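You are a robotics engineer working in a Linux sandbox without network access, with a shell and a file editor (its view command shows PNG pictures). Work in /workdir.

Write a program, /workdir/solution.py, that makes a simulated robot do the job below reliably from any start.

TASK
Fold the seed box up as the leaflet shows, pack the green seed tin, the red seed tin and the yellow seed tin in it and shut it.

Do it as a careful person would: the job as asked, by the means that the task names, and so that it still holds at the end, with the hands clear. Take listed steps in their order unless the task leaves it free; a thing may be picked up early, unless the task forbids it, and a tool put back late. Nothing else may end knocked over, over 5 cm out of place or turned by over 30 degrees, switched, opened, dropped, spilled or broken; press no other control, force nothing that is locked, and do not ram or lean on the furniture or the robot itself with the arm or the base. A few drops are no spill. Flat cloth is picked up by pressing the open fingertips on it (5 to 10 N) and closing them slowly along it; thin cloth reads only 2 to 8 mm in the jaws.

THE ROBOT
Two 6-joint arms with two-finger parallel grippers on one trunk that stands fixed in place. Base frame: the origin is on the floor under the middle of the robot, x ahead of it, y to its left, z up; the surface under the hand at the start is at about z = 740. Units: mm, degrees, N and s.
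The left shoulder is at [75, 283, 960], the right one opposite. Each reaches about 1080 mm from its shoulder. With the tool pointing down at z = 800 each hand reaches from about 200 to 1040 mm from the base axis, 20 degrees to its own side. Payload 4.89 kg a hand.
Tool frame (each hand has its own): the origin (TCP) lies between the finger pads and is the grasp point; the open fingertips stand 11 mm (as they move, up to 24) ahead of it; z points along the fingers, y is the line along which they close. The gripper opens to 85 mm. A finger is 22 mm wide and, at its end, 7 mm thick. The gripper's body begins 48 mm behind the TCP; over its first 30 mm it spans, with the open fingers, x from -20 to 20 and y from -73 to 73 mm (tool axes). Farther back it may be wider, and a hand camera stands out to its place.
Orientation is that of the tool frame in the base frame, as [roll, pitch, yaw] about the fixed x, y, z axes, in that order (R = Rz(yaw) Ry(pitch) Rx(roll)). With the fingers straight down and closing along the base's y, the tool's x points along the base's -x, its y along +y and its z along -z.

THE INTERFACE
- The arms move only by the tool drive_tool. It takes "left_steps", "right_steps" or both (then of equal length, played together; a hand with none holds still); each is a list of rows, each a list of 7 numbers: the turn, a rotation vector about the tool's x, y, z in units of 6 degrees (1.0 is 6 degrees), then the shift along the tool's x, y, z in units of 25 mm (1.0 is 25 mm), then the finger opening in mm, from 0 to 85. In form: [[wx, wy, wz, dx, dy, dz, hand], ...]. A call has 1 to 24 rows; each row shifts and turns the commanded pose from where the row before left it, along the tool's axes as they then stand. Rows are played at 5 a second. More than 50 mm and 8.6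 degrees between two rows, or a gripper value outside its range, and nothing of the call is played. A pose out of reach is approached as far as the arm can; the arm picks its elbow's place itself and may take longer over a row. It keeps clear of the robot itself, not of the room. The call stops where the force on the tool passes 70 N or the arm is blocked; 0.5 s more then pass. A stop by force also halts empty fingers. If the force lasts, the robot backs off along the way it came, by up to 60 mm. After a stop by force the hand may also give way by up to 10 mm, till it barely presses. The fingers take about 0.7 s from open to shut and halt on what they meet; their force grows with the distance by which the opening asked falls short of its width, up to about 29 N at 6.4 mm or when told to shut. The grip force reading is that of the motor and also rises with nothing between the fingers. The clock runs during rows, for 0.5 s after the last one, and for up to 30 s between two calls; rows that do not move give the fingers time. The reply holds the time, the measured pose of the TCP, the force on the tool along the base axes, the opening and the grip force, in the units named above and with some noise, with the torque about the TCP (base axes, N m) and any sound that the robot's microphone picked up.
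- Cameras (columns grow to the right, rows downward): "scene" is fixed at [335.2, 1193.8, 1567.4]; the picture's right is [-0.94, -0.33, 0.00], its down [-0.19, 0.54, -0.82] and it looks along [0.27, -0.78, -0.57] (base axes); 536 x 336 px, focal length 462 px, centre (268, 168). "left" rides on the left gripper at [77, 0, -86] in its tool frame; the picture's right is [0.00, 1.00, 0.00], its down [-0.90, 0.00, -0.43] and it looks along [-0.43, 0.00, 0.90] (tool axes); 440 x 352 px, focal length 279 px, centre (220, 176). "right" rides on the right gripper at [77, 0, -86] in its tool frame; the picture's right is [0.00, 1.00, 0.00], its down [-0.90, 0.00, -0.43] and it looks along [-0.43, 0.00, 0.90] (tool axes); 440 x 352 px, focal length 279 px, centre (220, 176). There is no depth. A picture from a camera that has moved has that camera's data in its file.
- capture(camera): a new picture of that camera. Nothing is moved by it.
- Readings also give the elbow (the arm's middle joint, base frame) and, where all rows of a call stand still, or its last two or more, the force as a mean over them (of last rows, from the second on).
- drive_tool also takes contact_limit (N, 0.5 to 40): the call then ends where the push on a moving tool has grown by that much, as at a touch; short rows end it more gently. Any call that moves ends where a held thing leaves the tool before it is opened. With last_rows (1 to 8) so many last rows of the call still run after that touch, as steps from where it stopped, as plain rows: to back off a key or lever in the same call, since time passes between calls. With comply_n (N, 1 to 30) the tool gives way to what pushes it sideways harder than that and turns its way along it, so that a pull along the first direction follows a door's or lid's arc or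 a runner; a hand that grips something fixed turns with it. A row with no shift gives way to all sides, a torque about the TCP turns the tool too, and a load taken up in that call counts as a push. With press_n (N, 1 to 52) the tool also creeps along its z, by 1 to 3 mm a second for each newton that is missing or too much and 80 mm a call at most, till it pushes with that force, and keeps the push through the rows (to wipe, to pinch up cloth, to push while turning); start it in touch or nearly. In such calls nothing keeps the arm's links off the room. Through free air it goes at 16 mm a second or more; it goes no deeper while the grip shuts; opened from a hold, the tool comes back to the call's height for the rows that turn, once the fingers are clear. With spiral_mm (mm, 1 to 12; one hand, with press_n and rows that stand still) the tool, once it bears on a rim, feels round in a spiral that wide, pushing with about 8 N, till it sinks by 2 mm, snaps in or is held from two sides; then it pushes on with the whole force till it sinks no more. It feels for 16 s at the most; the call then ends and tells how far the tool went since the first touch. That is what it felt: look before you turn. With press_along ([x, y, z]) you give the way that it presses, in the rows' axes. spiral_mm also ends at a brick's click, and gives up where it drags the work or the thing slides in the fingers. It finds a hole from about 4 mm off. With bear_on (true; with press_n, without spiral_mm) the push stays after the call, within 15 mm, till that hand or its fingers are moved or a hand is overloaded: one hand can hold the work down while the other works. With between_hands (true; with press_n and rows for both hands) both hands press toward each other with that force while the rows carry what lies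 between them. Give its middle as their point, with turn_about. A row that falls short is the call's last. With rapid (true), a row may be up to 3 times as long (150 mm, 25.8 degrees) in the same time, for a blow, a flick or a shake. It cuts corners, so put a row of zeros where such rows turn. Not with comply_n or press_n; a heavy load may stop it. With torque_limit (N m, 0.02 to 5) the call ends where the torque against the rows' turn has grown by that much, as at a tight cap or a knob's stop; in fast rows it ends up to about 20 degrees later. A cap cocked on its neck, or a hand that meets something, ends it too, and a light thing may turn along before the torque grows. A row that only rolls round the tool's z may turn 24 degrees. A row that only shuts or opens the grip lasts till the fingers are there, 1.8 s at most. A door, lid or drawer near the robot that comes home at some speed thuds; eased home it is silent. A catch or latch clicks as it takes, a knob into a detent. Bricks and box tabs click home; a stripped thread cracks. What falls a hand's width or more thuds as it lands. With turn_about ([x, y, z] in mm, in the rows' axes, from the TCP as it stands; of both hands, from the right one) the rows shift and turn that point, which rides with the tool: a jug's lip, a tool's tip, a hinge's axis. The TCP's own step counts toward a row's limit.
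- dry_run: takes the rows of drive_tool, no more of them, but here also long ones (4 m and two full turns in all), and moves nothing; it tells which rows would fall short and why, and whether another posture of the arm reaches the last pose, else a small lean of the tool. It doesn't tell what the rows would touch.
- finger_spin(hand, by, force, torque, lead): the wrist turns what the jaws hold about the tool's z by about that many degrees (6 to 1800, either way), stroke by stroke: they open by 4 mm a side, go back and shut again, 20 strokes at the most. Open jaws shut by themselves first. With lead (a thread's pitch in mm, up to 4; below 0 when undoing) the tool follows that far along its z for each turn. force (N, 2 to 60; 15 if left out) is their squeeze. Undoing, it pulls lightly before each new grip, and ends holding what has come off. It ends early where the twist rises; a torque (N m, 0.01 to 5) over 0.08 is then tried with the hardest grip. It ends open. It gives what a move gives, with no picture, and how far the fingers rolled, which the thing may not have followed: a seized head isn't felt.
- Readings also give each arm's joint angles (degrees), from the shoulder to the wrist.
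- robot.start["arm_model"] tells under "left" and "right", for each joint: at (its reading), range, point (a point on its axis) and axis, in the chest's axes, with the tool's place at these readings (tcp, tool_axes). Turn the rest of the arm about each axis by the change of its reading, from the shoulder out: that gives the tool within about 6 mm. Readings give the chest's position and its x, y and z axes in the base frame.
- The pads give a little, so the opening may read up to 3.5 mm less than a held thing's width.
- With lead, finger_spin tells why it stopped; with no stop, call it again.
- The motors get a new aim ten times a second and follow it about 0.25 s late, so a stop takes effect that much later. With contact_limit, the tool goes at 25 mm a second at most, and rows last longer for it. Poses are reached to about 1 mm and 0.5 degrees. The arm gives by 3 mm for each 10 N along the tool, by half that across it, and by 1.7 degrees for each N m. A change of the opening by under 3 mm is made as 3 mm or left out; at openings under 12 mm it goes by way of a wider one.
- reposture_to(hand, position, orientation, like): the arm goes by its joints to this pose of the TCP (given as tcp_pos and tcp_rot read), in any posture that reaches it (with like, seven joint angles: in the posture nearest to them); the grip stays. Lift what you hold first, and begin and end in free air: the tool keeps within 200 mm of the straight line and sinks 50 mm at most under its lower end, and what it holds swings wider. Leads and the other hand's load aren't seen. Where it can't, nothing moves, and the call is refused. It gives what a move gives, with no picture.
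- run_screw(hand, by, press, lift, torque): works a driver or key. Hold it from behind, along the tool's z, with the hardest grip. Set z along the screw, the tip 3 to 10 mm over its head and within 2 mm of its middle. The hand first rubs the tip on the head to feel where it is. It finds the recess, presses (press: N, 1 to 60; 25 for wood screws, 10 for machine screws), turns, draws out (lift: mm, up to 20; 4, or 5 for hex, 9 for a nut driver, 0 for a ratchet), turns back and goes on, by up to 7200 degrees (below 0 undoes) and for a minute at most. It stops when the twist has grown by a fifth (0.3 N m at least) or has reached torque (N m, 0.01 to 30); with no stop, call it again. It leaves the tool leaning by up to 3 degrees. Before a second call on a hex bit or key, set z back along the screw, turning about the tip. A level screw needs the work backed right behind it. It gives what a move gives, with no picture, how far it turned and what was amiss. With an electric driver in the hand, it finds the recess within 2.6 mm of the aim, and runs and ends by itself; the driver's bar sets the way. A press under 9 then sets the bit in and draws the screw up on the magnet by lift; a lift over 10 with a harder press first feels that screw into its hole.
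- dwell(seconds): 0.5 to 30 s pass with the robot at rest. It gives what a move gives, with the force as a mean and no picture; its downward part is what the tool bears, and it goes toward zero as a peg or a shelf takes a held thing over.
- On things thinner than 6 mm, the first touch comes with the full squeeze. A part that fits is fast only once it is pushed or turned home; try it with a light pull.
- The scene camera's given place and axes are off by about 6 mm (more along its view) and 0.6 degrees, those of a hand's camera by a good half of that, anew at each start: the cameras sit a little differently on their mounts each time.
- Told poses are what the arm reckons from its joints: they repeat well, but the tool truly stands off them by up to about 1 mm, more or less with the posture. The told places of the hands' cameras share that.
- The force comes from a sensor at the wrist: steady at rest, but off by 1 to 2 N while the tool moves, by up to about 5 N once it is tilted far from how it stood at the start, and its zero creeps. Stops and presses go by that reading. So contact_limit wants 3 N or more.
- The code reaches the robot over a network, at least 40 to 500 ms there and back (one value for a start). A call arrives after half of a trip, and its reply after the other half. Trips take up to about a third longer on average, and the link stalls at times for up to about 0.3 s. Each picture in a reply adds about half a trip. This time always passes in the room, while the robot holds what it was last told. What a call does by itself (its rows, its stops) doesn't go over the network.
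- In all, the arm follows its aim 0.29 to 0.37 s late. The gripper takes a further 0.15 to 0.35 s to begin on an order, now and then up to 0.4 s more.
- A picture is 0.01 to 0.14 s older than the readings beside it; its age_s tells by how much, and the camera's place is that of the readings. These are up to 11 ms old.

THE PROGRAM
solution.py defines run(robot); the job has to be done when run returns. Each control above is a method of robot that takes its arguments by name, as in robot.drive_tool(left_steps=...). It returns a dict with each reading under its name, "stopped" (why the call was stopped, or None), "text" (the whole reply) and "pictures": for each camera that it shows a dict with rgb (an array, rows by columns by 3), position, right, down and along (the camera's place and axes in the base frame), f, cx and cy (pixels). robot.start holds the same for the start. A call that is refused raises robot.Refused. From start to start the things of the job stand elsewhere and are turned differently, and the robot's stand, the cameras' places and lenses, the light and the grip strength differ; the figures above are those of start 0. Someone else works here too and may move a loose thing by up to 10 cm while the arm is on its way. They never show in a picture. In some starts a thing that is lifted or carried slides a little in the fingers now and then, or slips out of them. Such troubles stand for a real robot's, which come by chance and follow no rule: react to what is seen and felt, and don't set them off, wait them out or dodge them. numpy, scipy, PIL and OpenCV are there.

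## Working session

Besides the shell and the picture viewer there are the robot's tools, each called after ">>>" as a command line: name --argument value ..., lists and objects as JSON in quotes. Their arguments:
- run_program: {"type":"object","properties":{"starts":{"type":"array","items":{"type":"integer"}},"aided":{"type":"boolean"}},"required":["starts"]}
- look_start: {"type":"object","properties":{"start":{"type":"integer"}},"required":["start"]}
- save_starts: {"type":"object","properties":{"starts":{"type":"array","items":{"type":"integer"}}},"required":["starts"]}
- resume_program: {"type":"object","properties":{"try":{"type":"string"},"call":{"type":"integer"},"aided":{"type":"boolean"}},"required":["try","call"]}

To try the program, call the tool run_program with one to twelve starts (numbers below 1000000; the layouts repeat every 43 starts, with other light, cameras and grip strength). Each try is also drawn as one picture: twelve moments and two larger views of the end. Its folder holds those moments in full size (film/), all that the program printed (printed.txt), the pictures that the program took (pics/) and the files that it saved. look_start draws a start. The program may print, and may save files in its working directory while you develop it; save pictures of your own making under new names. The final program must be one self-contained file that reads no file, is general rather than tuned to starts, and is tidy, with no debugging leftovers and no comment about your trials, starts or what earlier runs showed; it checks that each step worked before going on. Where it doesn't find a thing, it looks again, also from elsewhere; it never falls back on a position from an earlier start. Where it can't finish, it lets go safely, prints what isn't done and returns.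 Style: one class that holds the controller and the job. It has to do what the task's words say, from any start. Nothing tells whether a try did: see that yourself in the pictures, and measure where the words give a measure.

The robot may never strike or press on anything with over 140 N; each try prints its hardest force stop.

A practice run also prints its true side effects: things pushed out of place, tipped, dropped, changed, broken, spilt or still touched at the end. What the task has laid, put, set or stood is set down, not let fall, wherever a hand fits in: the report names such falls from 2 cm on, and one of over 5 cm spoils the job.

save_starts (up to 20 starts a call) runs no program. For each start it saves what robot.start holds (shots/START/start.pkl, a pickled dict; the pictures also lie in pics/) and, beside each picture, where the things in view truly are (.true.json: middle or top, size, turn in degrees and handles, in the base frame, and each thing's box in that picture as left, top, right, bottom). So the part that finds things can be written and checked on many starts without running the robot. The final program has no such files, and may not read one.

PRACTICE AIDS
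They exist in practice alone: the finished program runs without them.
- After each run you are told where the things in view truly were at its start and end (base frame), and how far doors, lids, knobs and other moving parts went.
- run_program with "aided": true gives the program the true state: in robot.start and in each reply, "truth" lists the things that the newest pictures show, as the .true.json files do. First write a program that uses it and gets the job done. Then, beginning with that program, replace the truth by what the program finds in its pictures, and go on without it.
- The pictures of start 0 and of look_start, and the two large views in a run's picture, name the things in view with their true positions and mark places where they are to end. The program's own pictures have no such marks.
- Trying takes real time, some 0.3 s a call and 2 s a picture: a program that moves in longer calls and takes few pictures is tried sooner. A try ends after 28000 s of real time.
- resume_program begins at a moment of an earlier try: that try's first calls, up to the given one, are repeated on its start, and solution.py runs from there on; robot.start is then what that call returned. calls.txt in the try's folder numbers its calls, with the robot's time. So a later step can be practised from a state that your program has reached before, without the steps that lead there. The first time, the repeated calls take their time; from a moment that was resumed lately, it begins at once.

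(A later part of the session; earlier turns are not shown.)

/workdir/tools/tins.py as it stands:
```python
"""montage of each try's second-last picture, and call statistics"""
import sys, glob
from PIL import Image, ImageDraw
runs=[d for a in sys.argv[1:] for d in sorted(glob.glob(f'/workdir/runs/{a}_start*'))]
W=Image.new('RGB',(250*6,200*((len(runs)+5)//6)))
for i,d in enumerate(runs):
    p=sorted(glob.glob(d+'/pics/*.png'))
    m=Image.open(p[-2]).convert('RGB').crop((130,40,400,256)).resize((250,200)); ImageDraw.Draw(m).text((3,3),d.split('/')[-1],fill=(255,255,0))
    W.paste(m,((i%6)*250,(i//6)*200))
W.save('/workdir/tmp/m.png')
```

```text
truly, at the start (base frame, mm): seed box middle [747.0, 202.0, 741.0], turned 2.0 degrees; seed tin middle [956.0, -66.0, 749.0], turned 87.0 degrees; seed box inside top [746.0, 204.0, 743.0], turned 2.0 degrees; seed tin middle [783.0, -71.0, 749.0], turned 160.0 degrees; seed tin middle [727.0, -250.0, 749.0], turned 128.0 degrees; seed box left back ear middle [621.0, 315.0, 741.0], turned to 0.0 degrees (shut 90.0, open 0.0); seed box back wall middle [743.0, 319.0, 741.0], turned to -0.0 degrees (shut 90.0, open 0.0); seed box left side middle [624.0, 198.0, 741.0], turned to 0.0 degrees (shut 90.0, open 0.0); seed box left lid wing middle [627.0, 431.0, 741.0], turned to 0.0 degrees (shut 90.0, open 0.0); seed box lid middle [739.0, 431.0, 741.0], turned to 0.0 degrees (shut 90.0, open 0.0); seed box right back ear middle [865.0, 323.0, 741.0], turned to 0.0 degrees (shut 90.0, open 0.0); seed box left front ear middle [628.0, 81.0, 741.0], turned to -0.0 degrees (shut 90.0, open 0.0); seed box front wall middle [750.0, 85.0, 741.0], turned to -0.0 degrees (shut 90.0, open 0.0); seed box right side middle [869.0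, 206.0, 741.0], turned to 0.0 degrees (shut 90.0, open 0.0); seed box right lid wing middle [851.0, 438.0, 741.0], turned to 0.0 degrees (shut 90.0, open 0.0); seed box wall top middle [751.0, 56.0, 741.0], turned to -0.0 degrees (shut 90.0, open 0.0)
truly, at the end (base frame, mm): seed box middle [709.0, 146.0, 741.0], turned 1.0 degrees; seed box inside top [709.0, 147.0, 743.0], turned 1.0 degrees; seed box wall top middle [711.0, 57.0, 793.0], turned to 88.5 degrees (shut 90.0, open 0.0); seed box lid flap middle [711.0, 66.0, 770.0], turned to 86.9 degrees (shut 90.0, open 0.0); seed box lid middle [709.0, 153.0, 792.0], turned to 92.8 degrees (shut 90.0, open 0.0); seed box inner wall middle [711.0, 61.0, 768.0], turned to 90.7 degrees (shut 90.0, open 0.0); seed box front wall middle [711.0, 54.0, 767.0], turned to 89.4 degrees (shut 90.0, open 0.0); seed box left lid wing middle [617.0, 147.0, 772.0], turned to 89.6 degrees (shut 90.0, open 0.0); seed box left side middle [613.0, 143.0, 767.0], turned to 91.3 degrees (shut 90.0, open 0.0); seed box right lid wing middle [800.0, 152.0, 772.0], turned to 94.3 degrees (shut 90.0, open 0.0); seed box right side middle [805.0, 148.0, 767.0], turned to 91.3 degrees (shut 90.0, open 0.0); seed box left back ear middle [640.0, 232.0, 766.0], turned to 90.2 degrees (shut 90.0, open 0.0); seed box back wall middle [707.0, 238.0, 767.0], turned to 87.6 degrees (shut 90.0, open 0.0); seed box right back ear middle [774.0, 236.0, 766.0], turned to 89.8 degrees (shut 90.0, open 0.0)
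truly, parts that move: seed box left back ear turns from 90 (shut) to 0 (open) degrees: 0 at the start, -75.3 to 172 on the way, 90.2 at the end; seed box back wall turns from 90 (shut) to 0 (open) degrees: -0 at the start, -0 to 90.8 on the way, 87.6 at the end; seed box left side turns from 90 (shut) to 0 (open) degrees: 0 at the start, -0.4 to 160 on the way, 91.3 at the end; seed box left lid wing turns from 90 (shut) to 0 (open) degrees: 0 at the start, -0.4 to 164.4 on the way, 89.6 at the end; seed box lid turns from 90 (shut) to 0 (open) degrees: 0 at the start, -3.1 to 92.8 on the way, 92.8 at the end; seed box right back ear turns from 90 (shut) to 0 (open) degrees: 0 at the start, -77.5 to 172 on the way, 89.8 at the end; seed box left front ear turns from 90 (shut) to 0 (open) degrees: -0 at the start, -75.4 to 160.3 on the way, 89.6 at the end; seed box front wall turns from 90 (shut) to 0 (open) degrees: -0 at the start, -0 to 91.1 on the way, 89.4 at the end
The box is folded, packed and shut.

start 103: the program ran to its end; ended at 698 s after 325 calls; force stops 0; side effects: none; picture: runs/074_start103/film.png
truly, at the start (base frame, mm): seed box middle [596.0, 141.0, 741.0], turned -11.0 degrees; seed tin middle [630.0, -158.0, 749.0], turned -112.0 degrees; seed box inside top [596.0, 143.0, 743.0], turned -11.0 degrees; seed tin middle [546.0, -324.0, 749.0], turned 128.0 degrees; seed tin middle [789.0, -189.0, 749.0], turned -3.0 degrees; seed box left side middle [476.0, 164.0, 741.0], turned to 0.0 degrees (shut 90.0, open 0.0); seed box back wall middle [618.0, 256.0, 741.0], turned to -0.0 degrees (shut 90.0, open 0.0); seed box left back ear middle [498.0, 279.0, 741.0], turned to 0.0 degrees (shut 90.0, open 0.0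); seed box front wall middle [574.0, 26.0, 741.0], turned to -0.0 degrees (shut 90.0, open 0.0); seed box left front ear middle [454.0, 49.0, 741.0], turned to -0.0 degrees (shut 90.0, open 0.0); seed box inner wall middle [563.0, -30.0, 741.0], turned to -0.0 degrees (shut 90.0, open 0.0); seed box wall top middle [568.0, -3.0, 741.0], turned to -0.0 degrees (shut 90.0, open 0.0); seed box right side middle [716.0, 118.0, 741.0], turned to 0.0 degrees (shut 90.0, open 0.0); seed box right back ear middle [738.0, 232.0, 741.0], turned to 0.0 degrees (shut 90.0, open 0.0); seed box right front ear middle [693.0, 2.0, 741.0], turned to -0.0 degrees (shut 90.0, open 0.0); seed box lid middle [640.0, 366.0, 741.0], turned to 0.0 degrees (shut 90.0, open 0.0)
truly, at the end (base frame, mm): seed box middle [559.0, 255.0, 741.0], turned -1.0 degrees; seed box inside top [559.0, 257.0, 743.0], turned -1.0 degrees; seed box wall top middle [557.0, 167.0, 793.0], turned to 88.9 degrees (shut 90.0, open 0.0); seed box lid flap middle [557.0, 175.0, 771.0], turned to 87.1 degrees (shut 90.0, open 0.0); seed box lid middle [559.0, 263.0, 792.0], turned to 92.5 degrees (shut 90.0, open 0.0); seed box inner wall middle [557.0, 171.0, 768.0], turned to 90.3 degrees (shut 90.0, open 0.0); seed box front wall middle [557.0, 164.0, 767.0], turned to 89.4 degrees (shut 90.0, open 0.0); seed box left lid wing middle [467.0, 261.0, 772.0], turned to 89.8 degrees (shut 90.0, open 0.0); seed box left side middle [462.0, 257.0, 767.0], turned to 90.6 degrees (shut 90.0, open 0.0); seed box right lid wing middle [650.0, 257.0, 772.0], turned to 92.2 degrees (shut 90.0, open 0.0); seed box right side middle [655.0, 253.0, 767.0], turned to 90.5 degrees (shut 90.0, open 0.0); seed box left back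 ear middle [493.0, 345.0, 767.0], turned to 89.5 degrees (shut 90.0, open 0.0); seed box back wall middle [561.0, 348.0, 767.0], turned to 87.5 degrees (shut 90.0, open 0.0); seed box right back ear middle [628.0, 342.0, 767.0], turned to 89.5 degrees (shut 90.0, open 0.0)
truly, parts that move: seed box left side turns from 90 (shut) to 0 (open) degrees: 0 at the start, -0.2 to 160.1 on the way, 90.6 at the end; seed box back wall turns from 90 (shut) to 0 (open) degrees: -0 at the start, -0 to 90.8 on the way, 87.5 at the end; seed box left back ear turns from 90 (shut) to 0 (open) degrees: 0 at the start, -75.6 to 172 on the way, 89.5 at the end; seed box front wall turns from 90 (shut) to 0 (open) degrees: -0 at the start, -0 to 90.5 on the way, 89.4 at the end; seed box left front ear turns from 90 (shut) to 0 (open) degrees: -0 at the start, -75.6 to 161.9 on the way, 89.6 at the end; seed box inner wall turns from 90 (shut) to 0 (open) degrees: -0 at the start, -1.6 to 109 on the way, 90.3 at the end; seed box wall top turns from 90 (shut) to 0 (open) degrees: -0 at the start, -0 to 98.2 on the way, 88.9 at the end; seed box right side turns from 90 (shut) to 0 (open) degrees: 0 at the start, 0 to 160.7 on the way, 90.5 at the end
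The box is folded, packed and shut.

start 104: the program ran to its end; ended at 678 s after 337 calls; force stops 0; side effects: none; picture: runs/074_start104/film.png
truly, at the start (base frame, mm): seed box middle [808.0, 199.0, 741.0], turned -15.0 degrees; seed tin middle [876.0, -235.0, 749.0], turned 15.0 degrees; seed box inside top [809.0, 201.0, 743.0], turned -15.0 degrees; seed tin middle [754.0, -146.0, 749.0], turned -41.0 degrees; seed tin middle [1017.0, -206.0, 749.0], turned -9.0 degrees; seed box left back ear middle [720.0, 343.0, 741.0], turned to 0.0 degrees (shut 90.0, open 0.0); seed box left side middle [690.0, 230.0, 741.0], turned to 0.0 degrees (shut 90.0, open 0.0); seed box left lid wing middle [759.0, 453.0, 741.0], turned to 0.0 degrees (shut 90.0, open 0.0); seed box left front ear middle [660.0, 117.0, 741.0], turned to -0.0 degrees (shut 90.0, open 0.0); seed box back wall middle [838.0, 313.0, 741.0], turned to -0.0 degrees (shut 90.0, open 0.0); seed box inner wall middle [764.0, 30.0, 741.0], turned to -0.0 degrees (shut 90.0, open 0.0); seed box lid middle [866.0, 421.0, 741.0], turned to 0.0 degrees (shut 90.0, open 0.0); seed box wall top middle [771.0, 58.0, 741.0], turned to -0.0 degrees (shut 90.0, open 0.0); seed box front wall middle [778.0, 86.0, 741.0], turned to -0.0 degrees (shut 90.0, open 0.0)
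truly, at the end (base frame, mm): seed box middle [759.0, 90.0, 741.0], turned -1.0 degrees; seed box inside top [759.0, 91.0, 743.0], turned -1.0 degrees; seed box wall top middle [758.0, 1.0, 793.0], turned to 86.9 degrees (shut 90.0, open 0.0); seed box lid flap middle [758.0, 9.0, 771.0], turned to 87.2 degrees (shut 90.0, open 0.0); seed box lid middle [759.0, 97.0, 792.0], turned to 92.5 degrees (shut 90.0, open 0.0); seed box inner wall middle [758.0, 5.0, 768.0], turned to 92.3 degrees (shut 90.0, open 0.0); seed box front wall middle [758.0, -2.0, 767.0], turned to 89.4 degrees (shut 90.0, open 0.0); seed box left lid wing middle [666.0, 94.0, 773.0], turned to 89.4 degrees (shut 90.0, open 0.0); seed box left side middle [662.0, 91.0, 767.0], turned to 90.1 degrees (shut 90.0, open 0.0); seed box right lid wing middle [850.0, 92.0, 773.0], turned to 92.6 degrees (shut 90.0, open 0.0); seed box right side middle [855.0, 88.0, 767.0], turned to 90.2 degrees (shut 90.0, open 0.0); seed box left back ear middle [692.0, 179.0, 767.0], turned to 89.5 degrees (shut 90.0, open 0.0); seed box back wall middle [760.0, 182.0, 767.0], turned to 87.5 degrees (shut 90.0, open 0.0); seed box right back ear middle [827.0, 177.0, 767.0], turned to 89.5 degrees (shut 90.0, open 0.0); leaflet middle [1094.0, 199.0, 873.0], turned -97.0 degrees
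truly, parts that move: seed box left back ear turns from 90 (shut) to 0 (open) degrees: 0 at the start, -75.3 to 172 on the way, 89.5 at the end; seed box left side turns from 90 (shut) to 0 (open) degrees: 0 at the start, -0.4 to 160.3 on the way, 90.1 at the end; seed box left lid wing turns from 90 (shut) to 0 (open) degrees: 0 at the start, -0.2 to 167.3 on the way, 89.4 at the end; seed box left front ear turns from 90 (shut) to 0 (open) degrees: -0 at the start, -76.5 to 164.2 on the way, 89.6 at the end; seed box back wall turns from 90 (shut) to 0 (open) degrees: -0 at the start, -0 to 90.8 on the way, 87.5 at the end; seed box inner wall turns from 90 (shut) to 0 (open) degrees: -0 at the start, -1.6 to 109.1 on the way, 92.3 at the end; seed box lid turns from 90 (shut) to 0 (open) degrees: 0 at the start, -2.9 to 92.5 on the way, 92.5 at the end; seed box wall top turns from 90 (shut) to 0 (open) degrees: -0 at the start, -0 to 98.1 on the way, 86.9 at the end
The box is folded, packed and shut.
```

```bash
cd /workdir && cmp solution.py bak/solution_074.py && echo same && python3 tools/tins.py 074; ls tmp/m.png; wc -l solution.py
```

```text
same
tmp/m.png
1459 solution.py
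```

View /workdir/tmp/m.png

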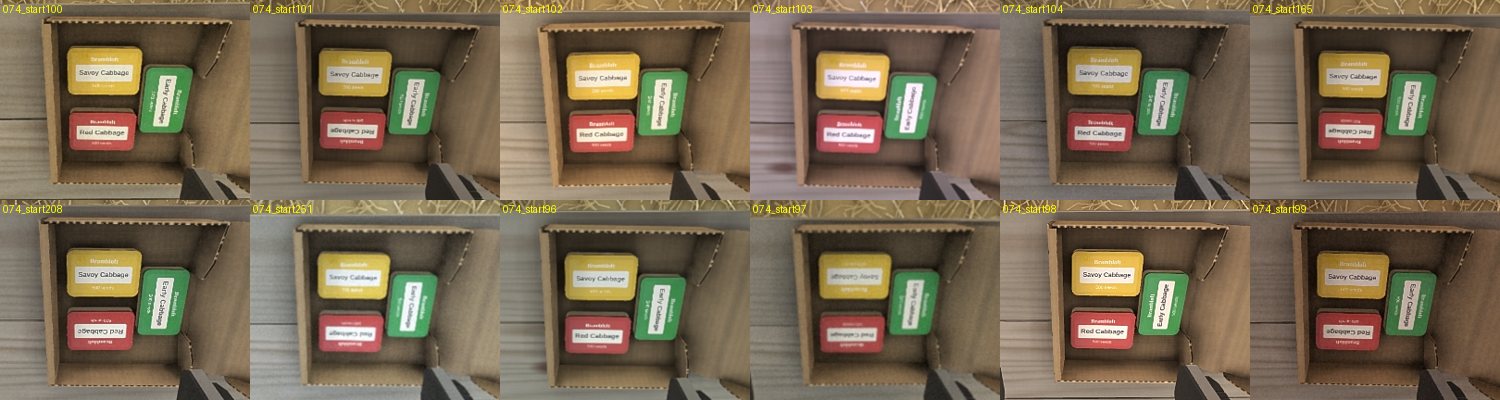

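```bash
cd /workdir && cat tools/tins.py; cat tools/packpics.py; ls -d */ | head -50; ls -d runs/074* tries/074* 2>/dev/null
```

```text
"""montage of each try's second-last picture, and call statistics"""
import sys, glob
from PIL import Image, ImageDraw
runs=[d for a in sys.argv[1:] for d in sorted(glob.glob(f'/workdir/runs/{a}_start*'))]
W=Image.new('RGB',(250*6,200*((len(runs)+5)//6)))
for i,d in enumerate(runs):
    p=sorted(glob.glob(d+'/pics/*.png'))
    m=Image.open(p[-2]).convert('RGB').crop((130,40,400,256)).resize((250,200)); ImageDraw.Draw(m).text((3,3),d.split('/')[-1],fill=(255,255,0))
    W.paste(m,((i%6)*250,(i//6)*200))
W.save('/workdir/tmp/m.png')
"""montage of the pictures that a try took while packing"""
import sys, glob
from PIL import Image, ImageDraw
rows=sys.argv[1:]
n=12
W=Image.new('RGB',(260*6,208*2*len(rows)))
for r,d in enumerate(rows):
    p=sorted(glob.glob(f'/workdir/runs/{d}/pics/*.png'))[-n:]
    for i,f in enumerate(p):
        m=Image.open(f).convert('RGB').resize((260,208)); ImageDraw.Draw(m).text((3,3),d+' '+f.split('/')[-1],fill=(255,255,0))
        W.paste(m,((i%6)*260,(2*r+i//6)*208))
W.save('/workdir/tmp/m.png')
bak/
exp/
pics/
runs/
shots/
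src/
start0/
tmp/
tools/
runs/074_start100
runs/074_start101
runs/074_start102
runs/074_start103
runs/074_start104
runs/074_start165
runs/074_start208
runs/074_start251
runs/074_start96
runs/074_start97
runs/074_start98
runs/074_start99
```

```bash
cd /workdir && python3 tools/packpics.py 074_start97; ls runs/074_start97 runs/074_start97/film; cat runs/074_start97/printed.txt; ls tools
```

```text
runs/074_start97:
calls.txt
film
film.png
pics
printed.txt
solution.py

runs/074_start97/film:
00_0s.png
01_40s.png
02_76s.png
03_97s.png
04_148s.png
05_206s.png
06_292s.png
07_407s.png
08_562s.png
09_663s.png
10_779s.png
11_878s.png
The green tin slipped out of the fingers; looking for it again.
The box is folded, packed and shut.
__pycache__
boxm.py
build.sh
col.py
comp.py
dev.py
ed.py
geo.py
hook.py
last.sh
lg.sh
lga.sh
lgp.sh
mock.py
model.py
mont.py
off.py
ortho.py
packpics.py
prims.py
reach.py
recal.py
tins.py
vt1.py
```

View /workdir/tmp/m.png

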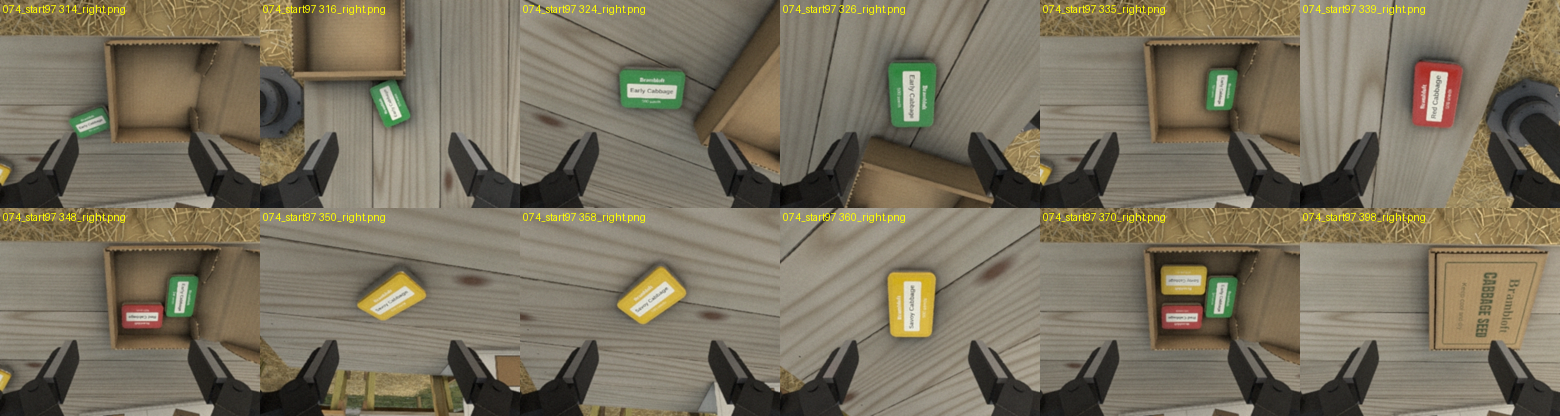

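```bash
cd /workdir && python3 - <<'E'
import glob
from PIL import Image, ImageDraw
a=sorted(glob.glob('runs/074_start*')); b=sorted(glob.glob('runs/072_start*'))
print(len(a),len(b))
items=[(d,-1) for d in a]+[(d,-2) for d in b]
W=Image.new('RGB',(250*6,200*((len(items)+5)//6)))
for i,(d,k) in enumerate(items):
    p=sorted(glob.glob(d+'/pics/*.png'))
    m=Image.open(p[k]).convert('RGB').crop((130,30,430,270)).resize((250,200)); ImageDraw.Draw(m).text((3,3),d.split('/')[-1],fill=(255,255,0))
    W.paste(m,((i%6)*250,(i//6)*200))
W.save('tmp/m.png')
for d in a+b: print(d, '|', open(d+'/printed.txt').read().strip().replace('\n',' / '))
E
grep -nE "open\(|truth|pickle|\.save\(|imwrite|imread|start [0-9]+" solution.py; grep -c "^class " solution.py; python3 -c "import ast;ast.parse(open('/workdir/solution.py').read());print('ok')"
```

```text
12 12
runs/074_start100 | The box is folded, packed and shut.
runs/074_start101 | The box is folded, packed and shut.
runs/074_start102 | The box is folded, packed and shut.
runs/074_start103 | The box is folded, packed and shut.
runs/074_start104 | The box is folded, packed and shut.
runs/074_start165 | The box is folded, packed and shut.
runs/074_start208 | The box is folded, packed and shut.
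runs/074_start251 | The box is folded, packed and shut.
runs/074_start96 | The box is folded, packed and shut.
runs/074_start97 | The green tin slipped out of the fingers; looking for it again. / The box is folded, packed and shut.
runs/074_start98 | The box is folded, packed and shut.
runs/074_start99 | The box is folded, packed and shut.
runs/072_start148 | The box is folded, packed and shut.
runs/072_start160 | The box is folded, packed and shut.
runs/072_start161 | The box is folded, packed and shut.
runs/072_start162 | The box is folded, packed and shut.
runs/072_start163 | The box is folded, packed and shut.
runs/072_start165 | Stopped: the box could not be brought within reach of both hands. Not done: setting the blank out, folding the sides, folding the ears, folding the front wall, raising the back wall, folding the lid's wings and flap, packing the tins, shutting the lid.
runs/072_start166 | The box is folded, packed and shut.
runs/072_start167 | The box is folded, packed and shut.
runs/072_start169 | The box is folded, packed and shut.
runs/072_start170 | The box is folded, packed and shut.
runs/072_start171 | The box is folded, packed and shut.
runs/072_start211 | The box is folded, packed and shut.
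1
ok
```

View /workdir/tmp/m.png

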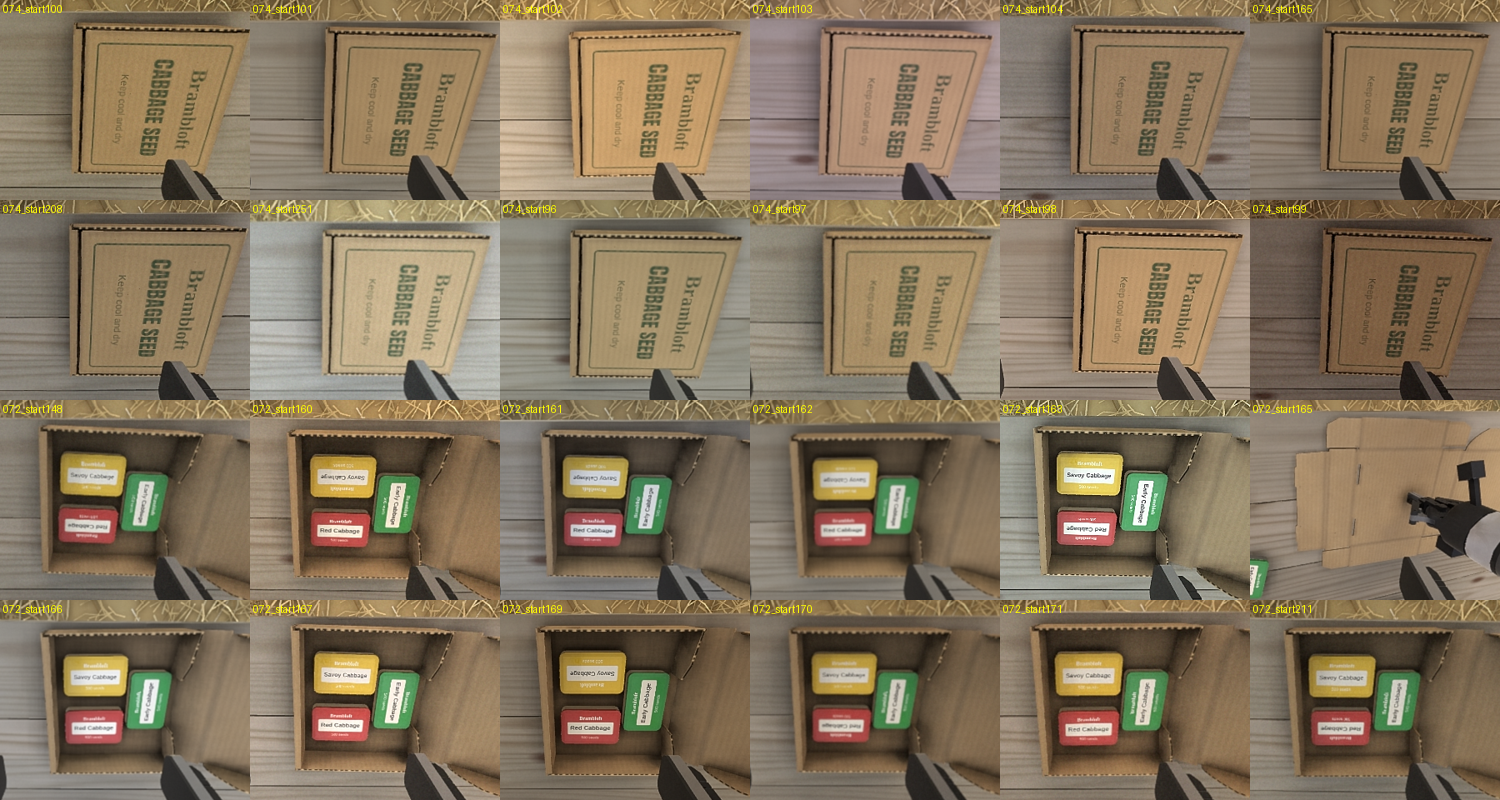

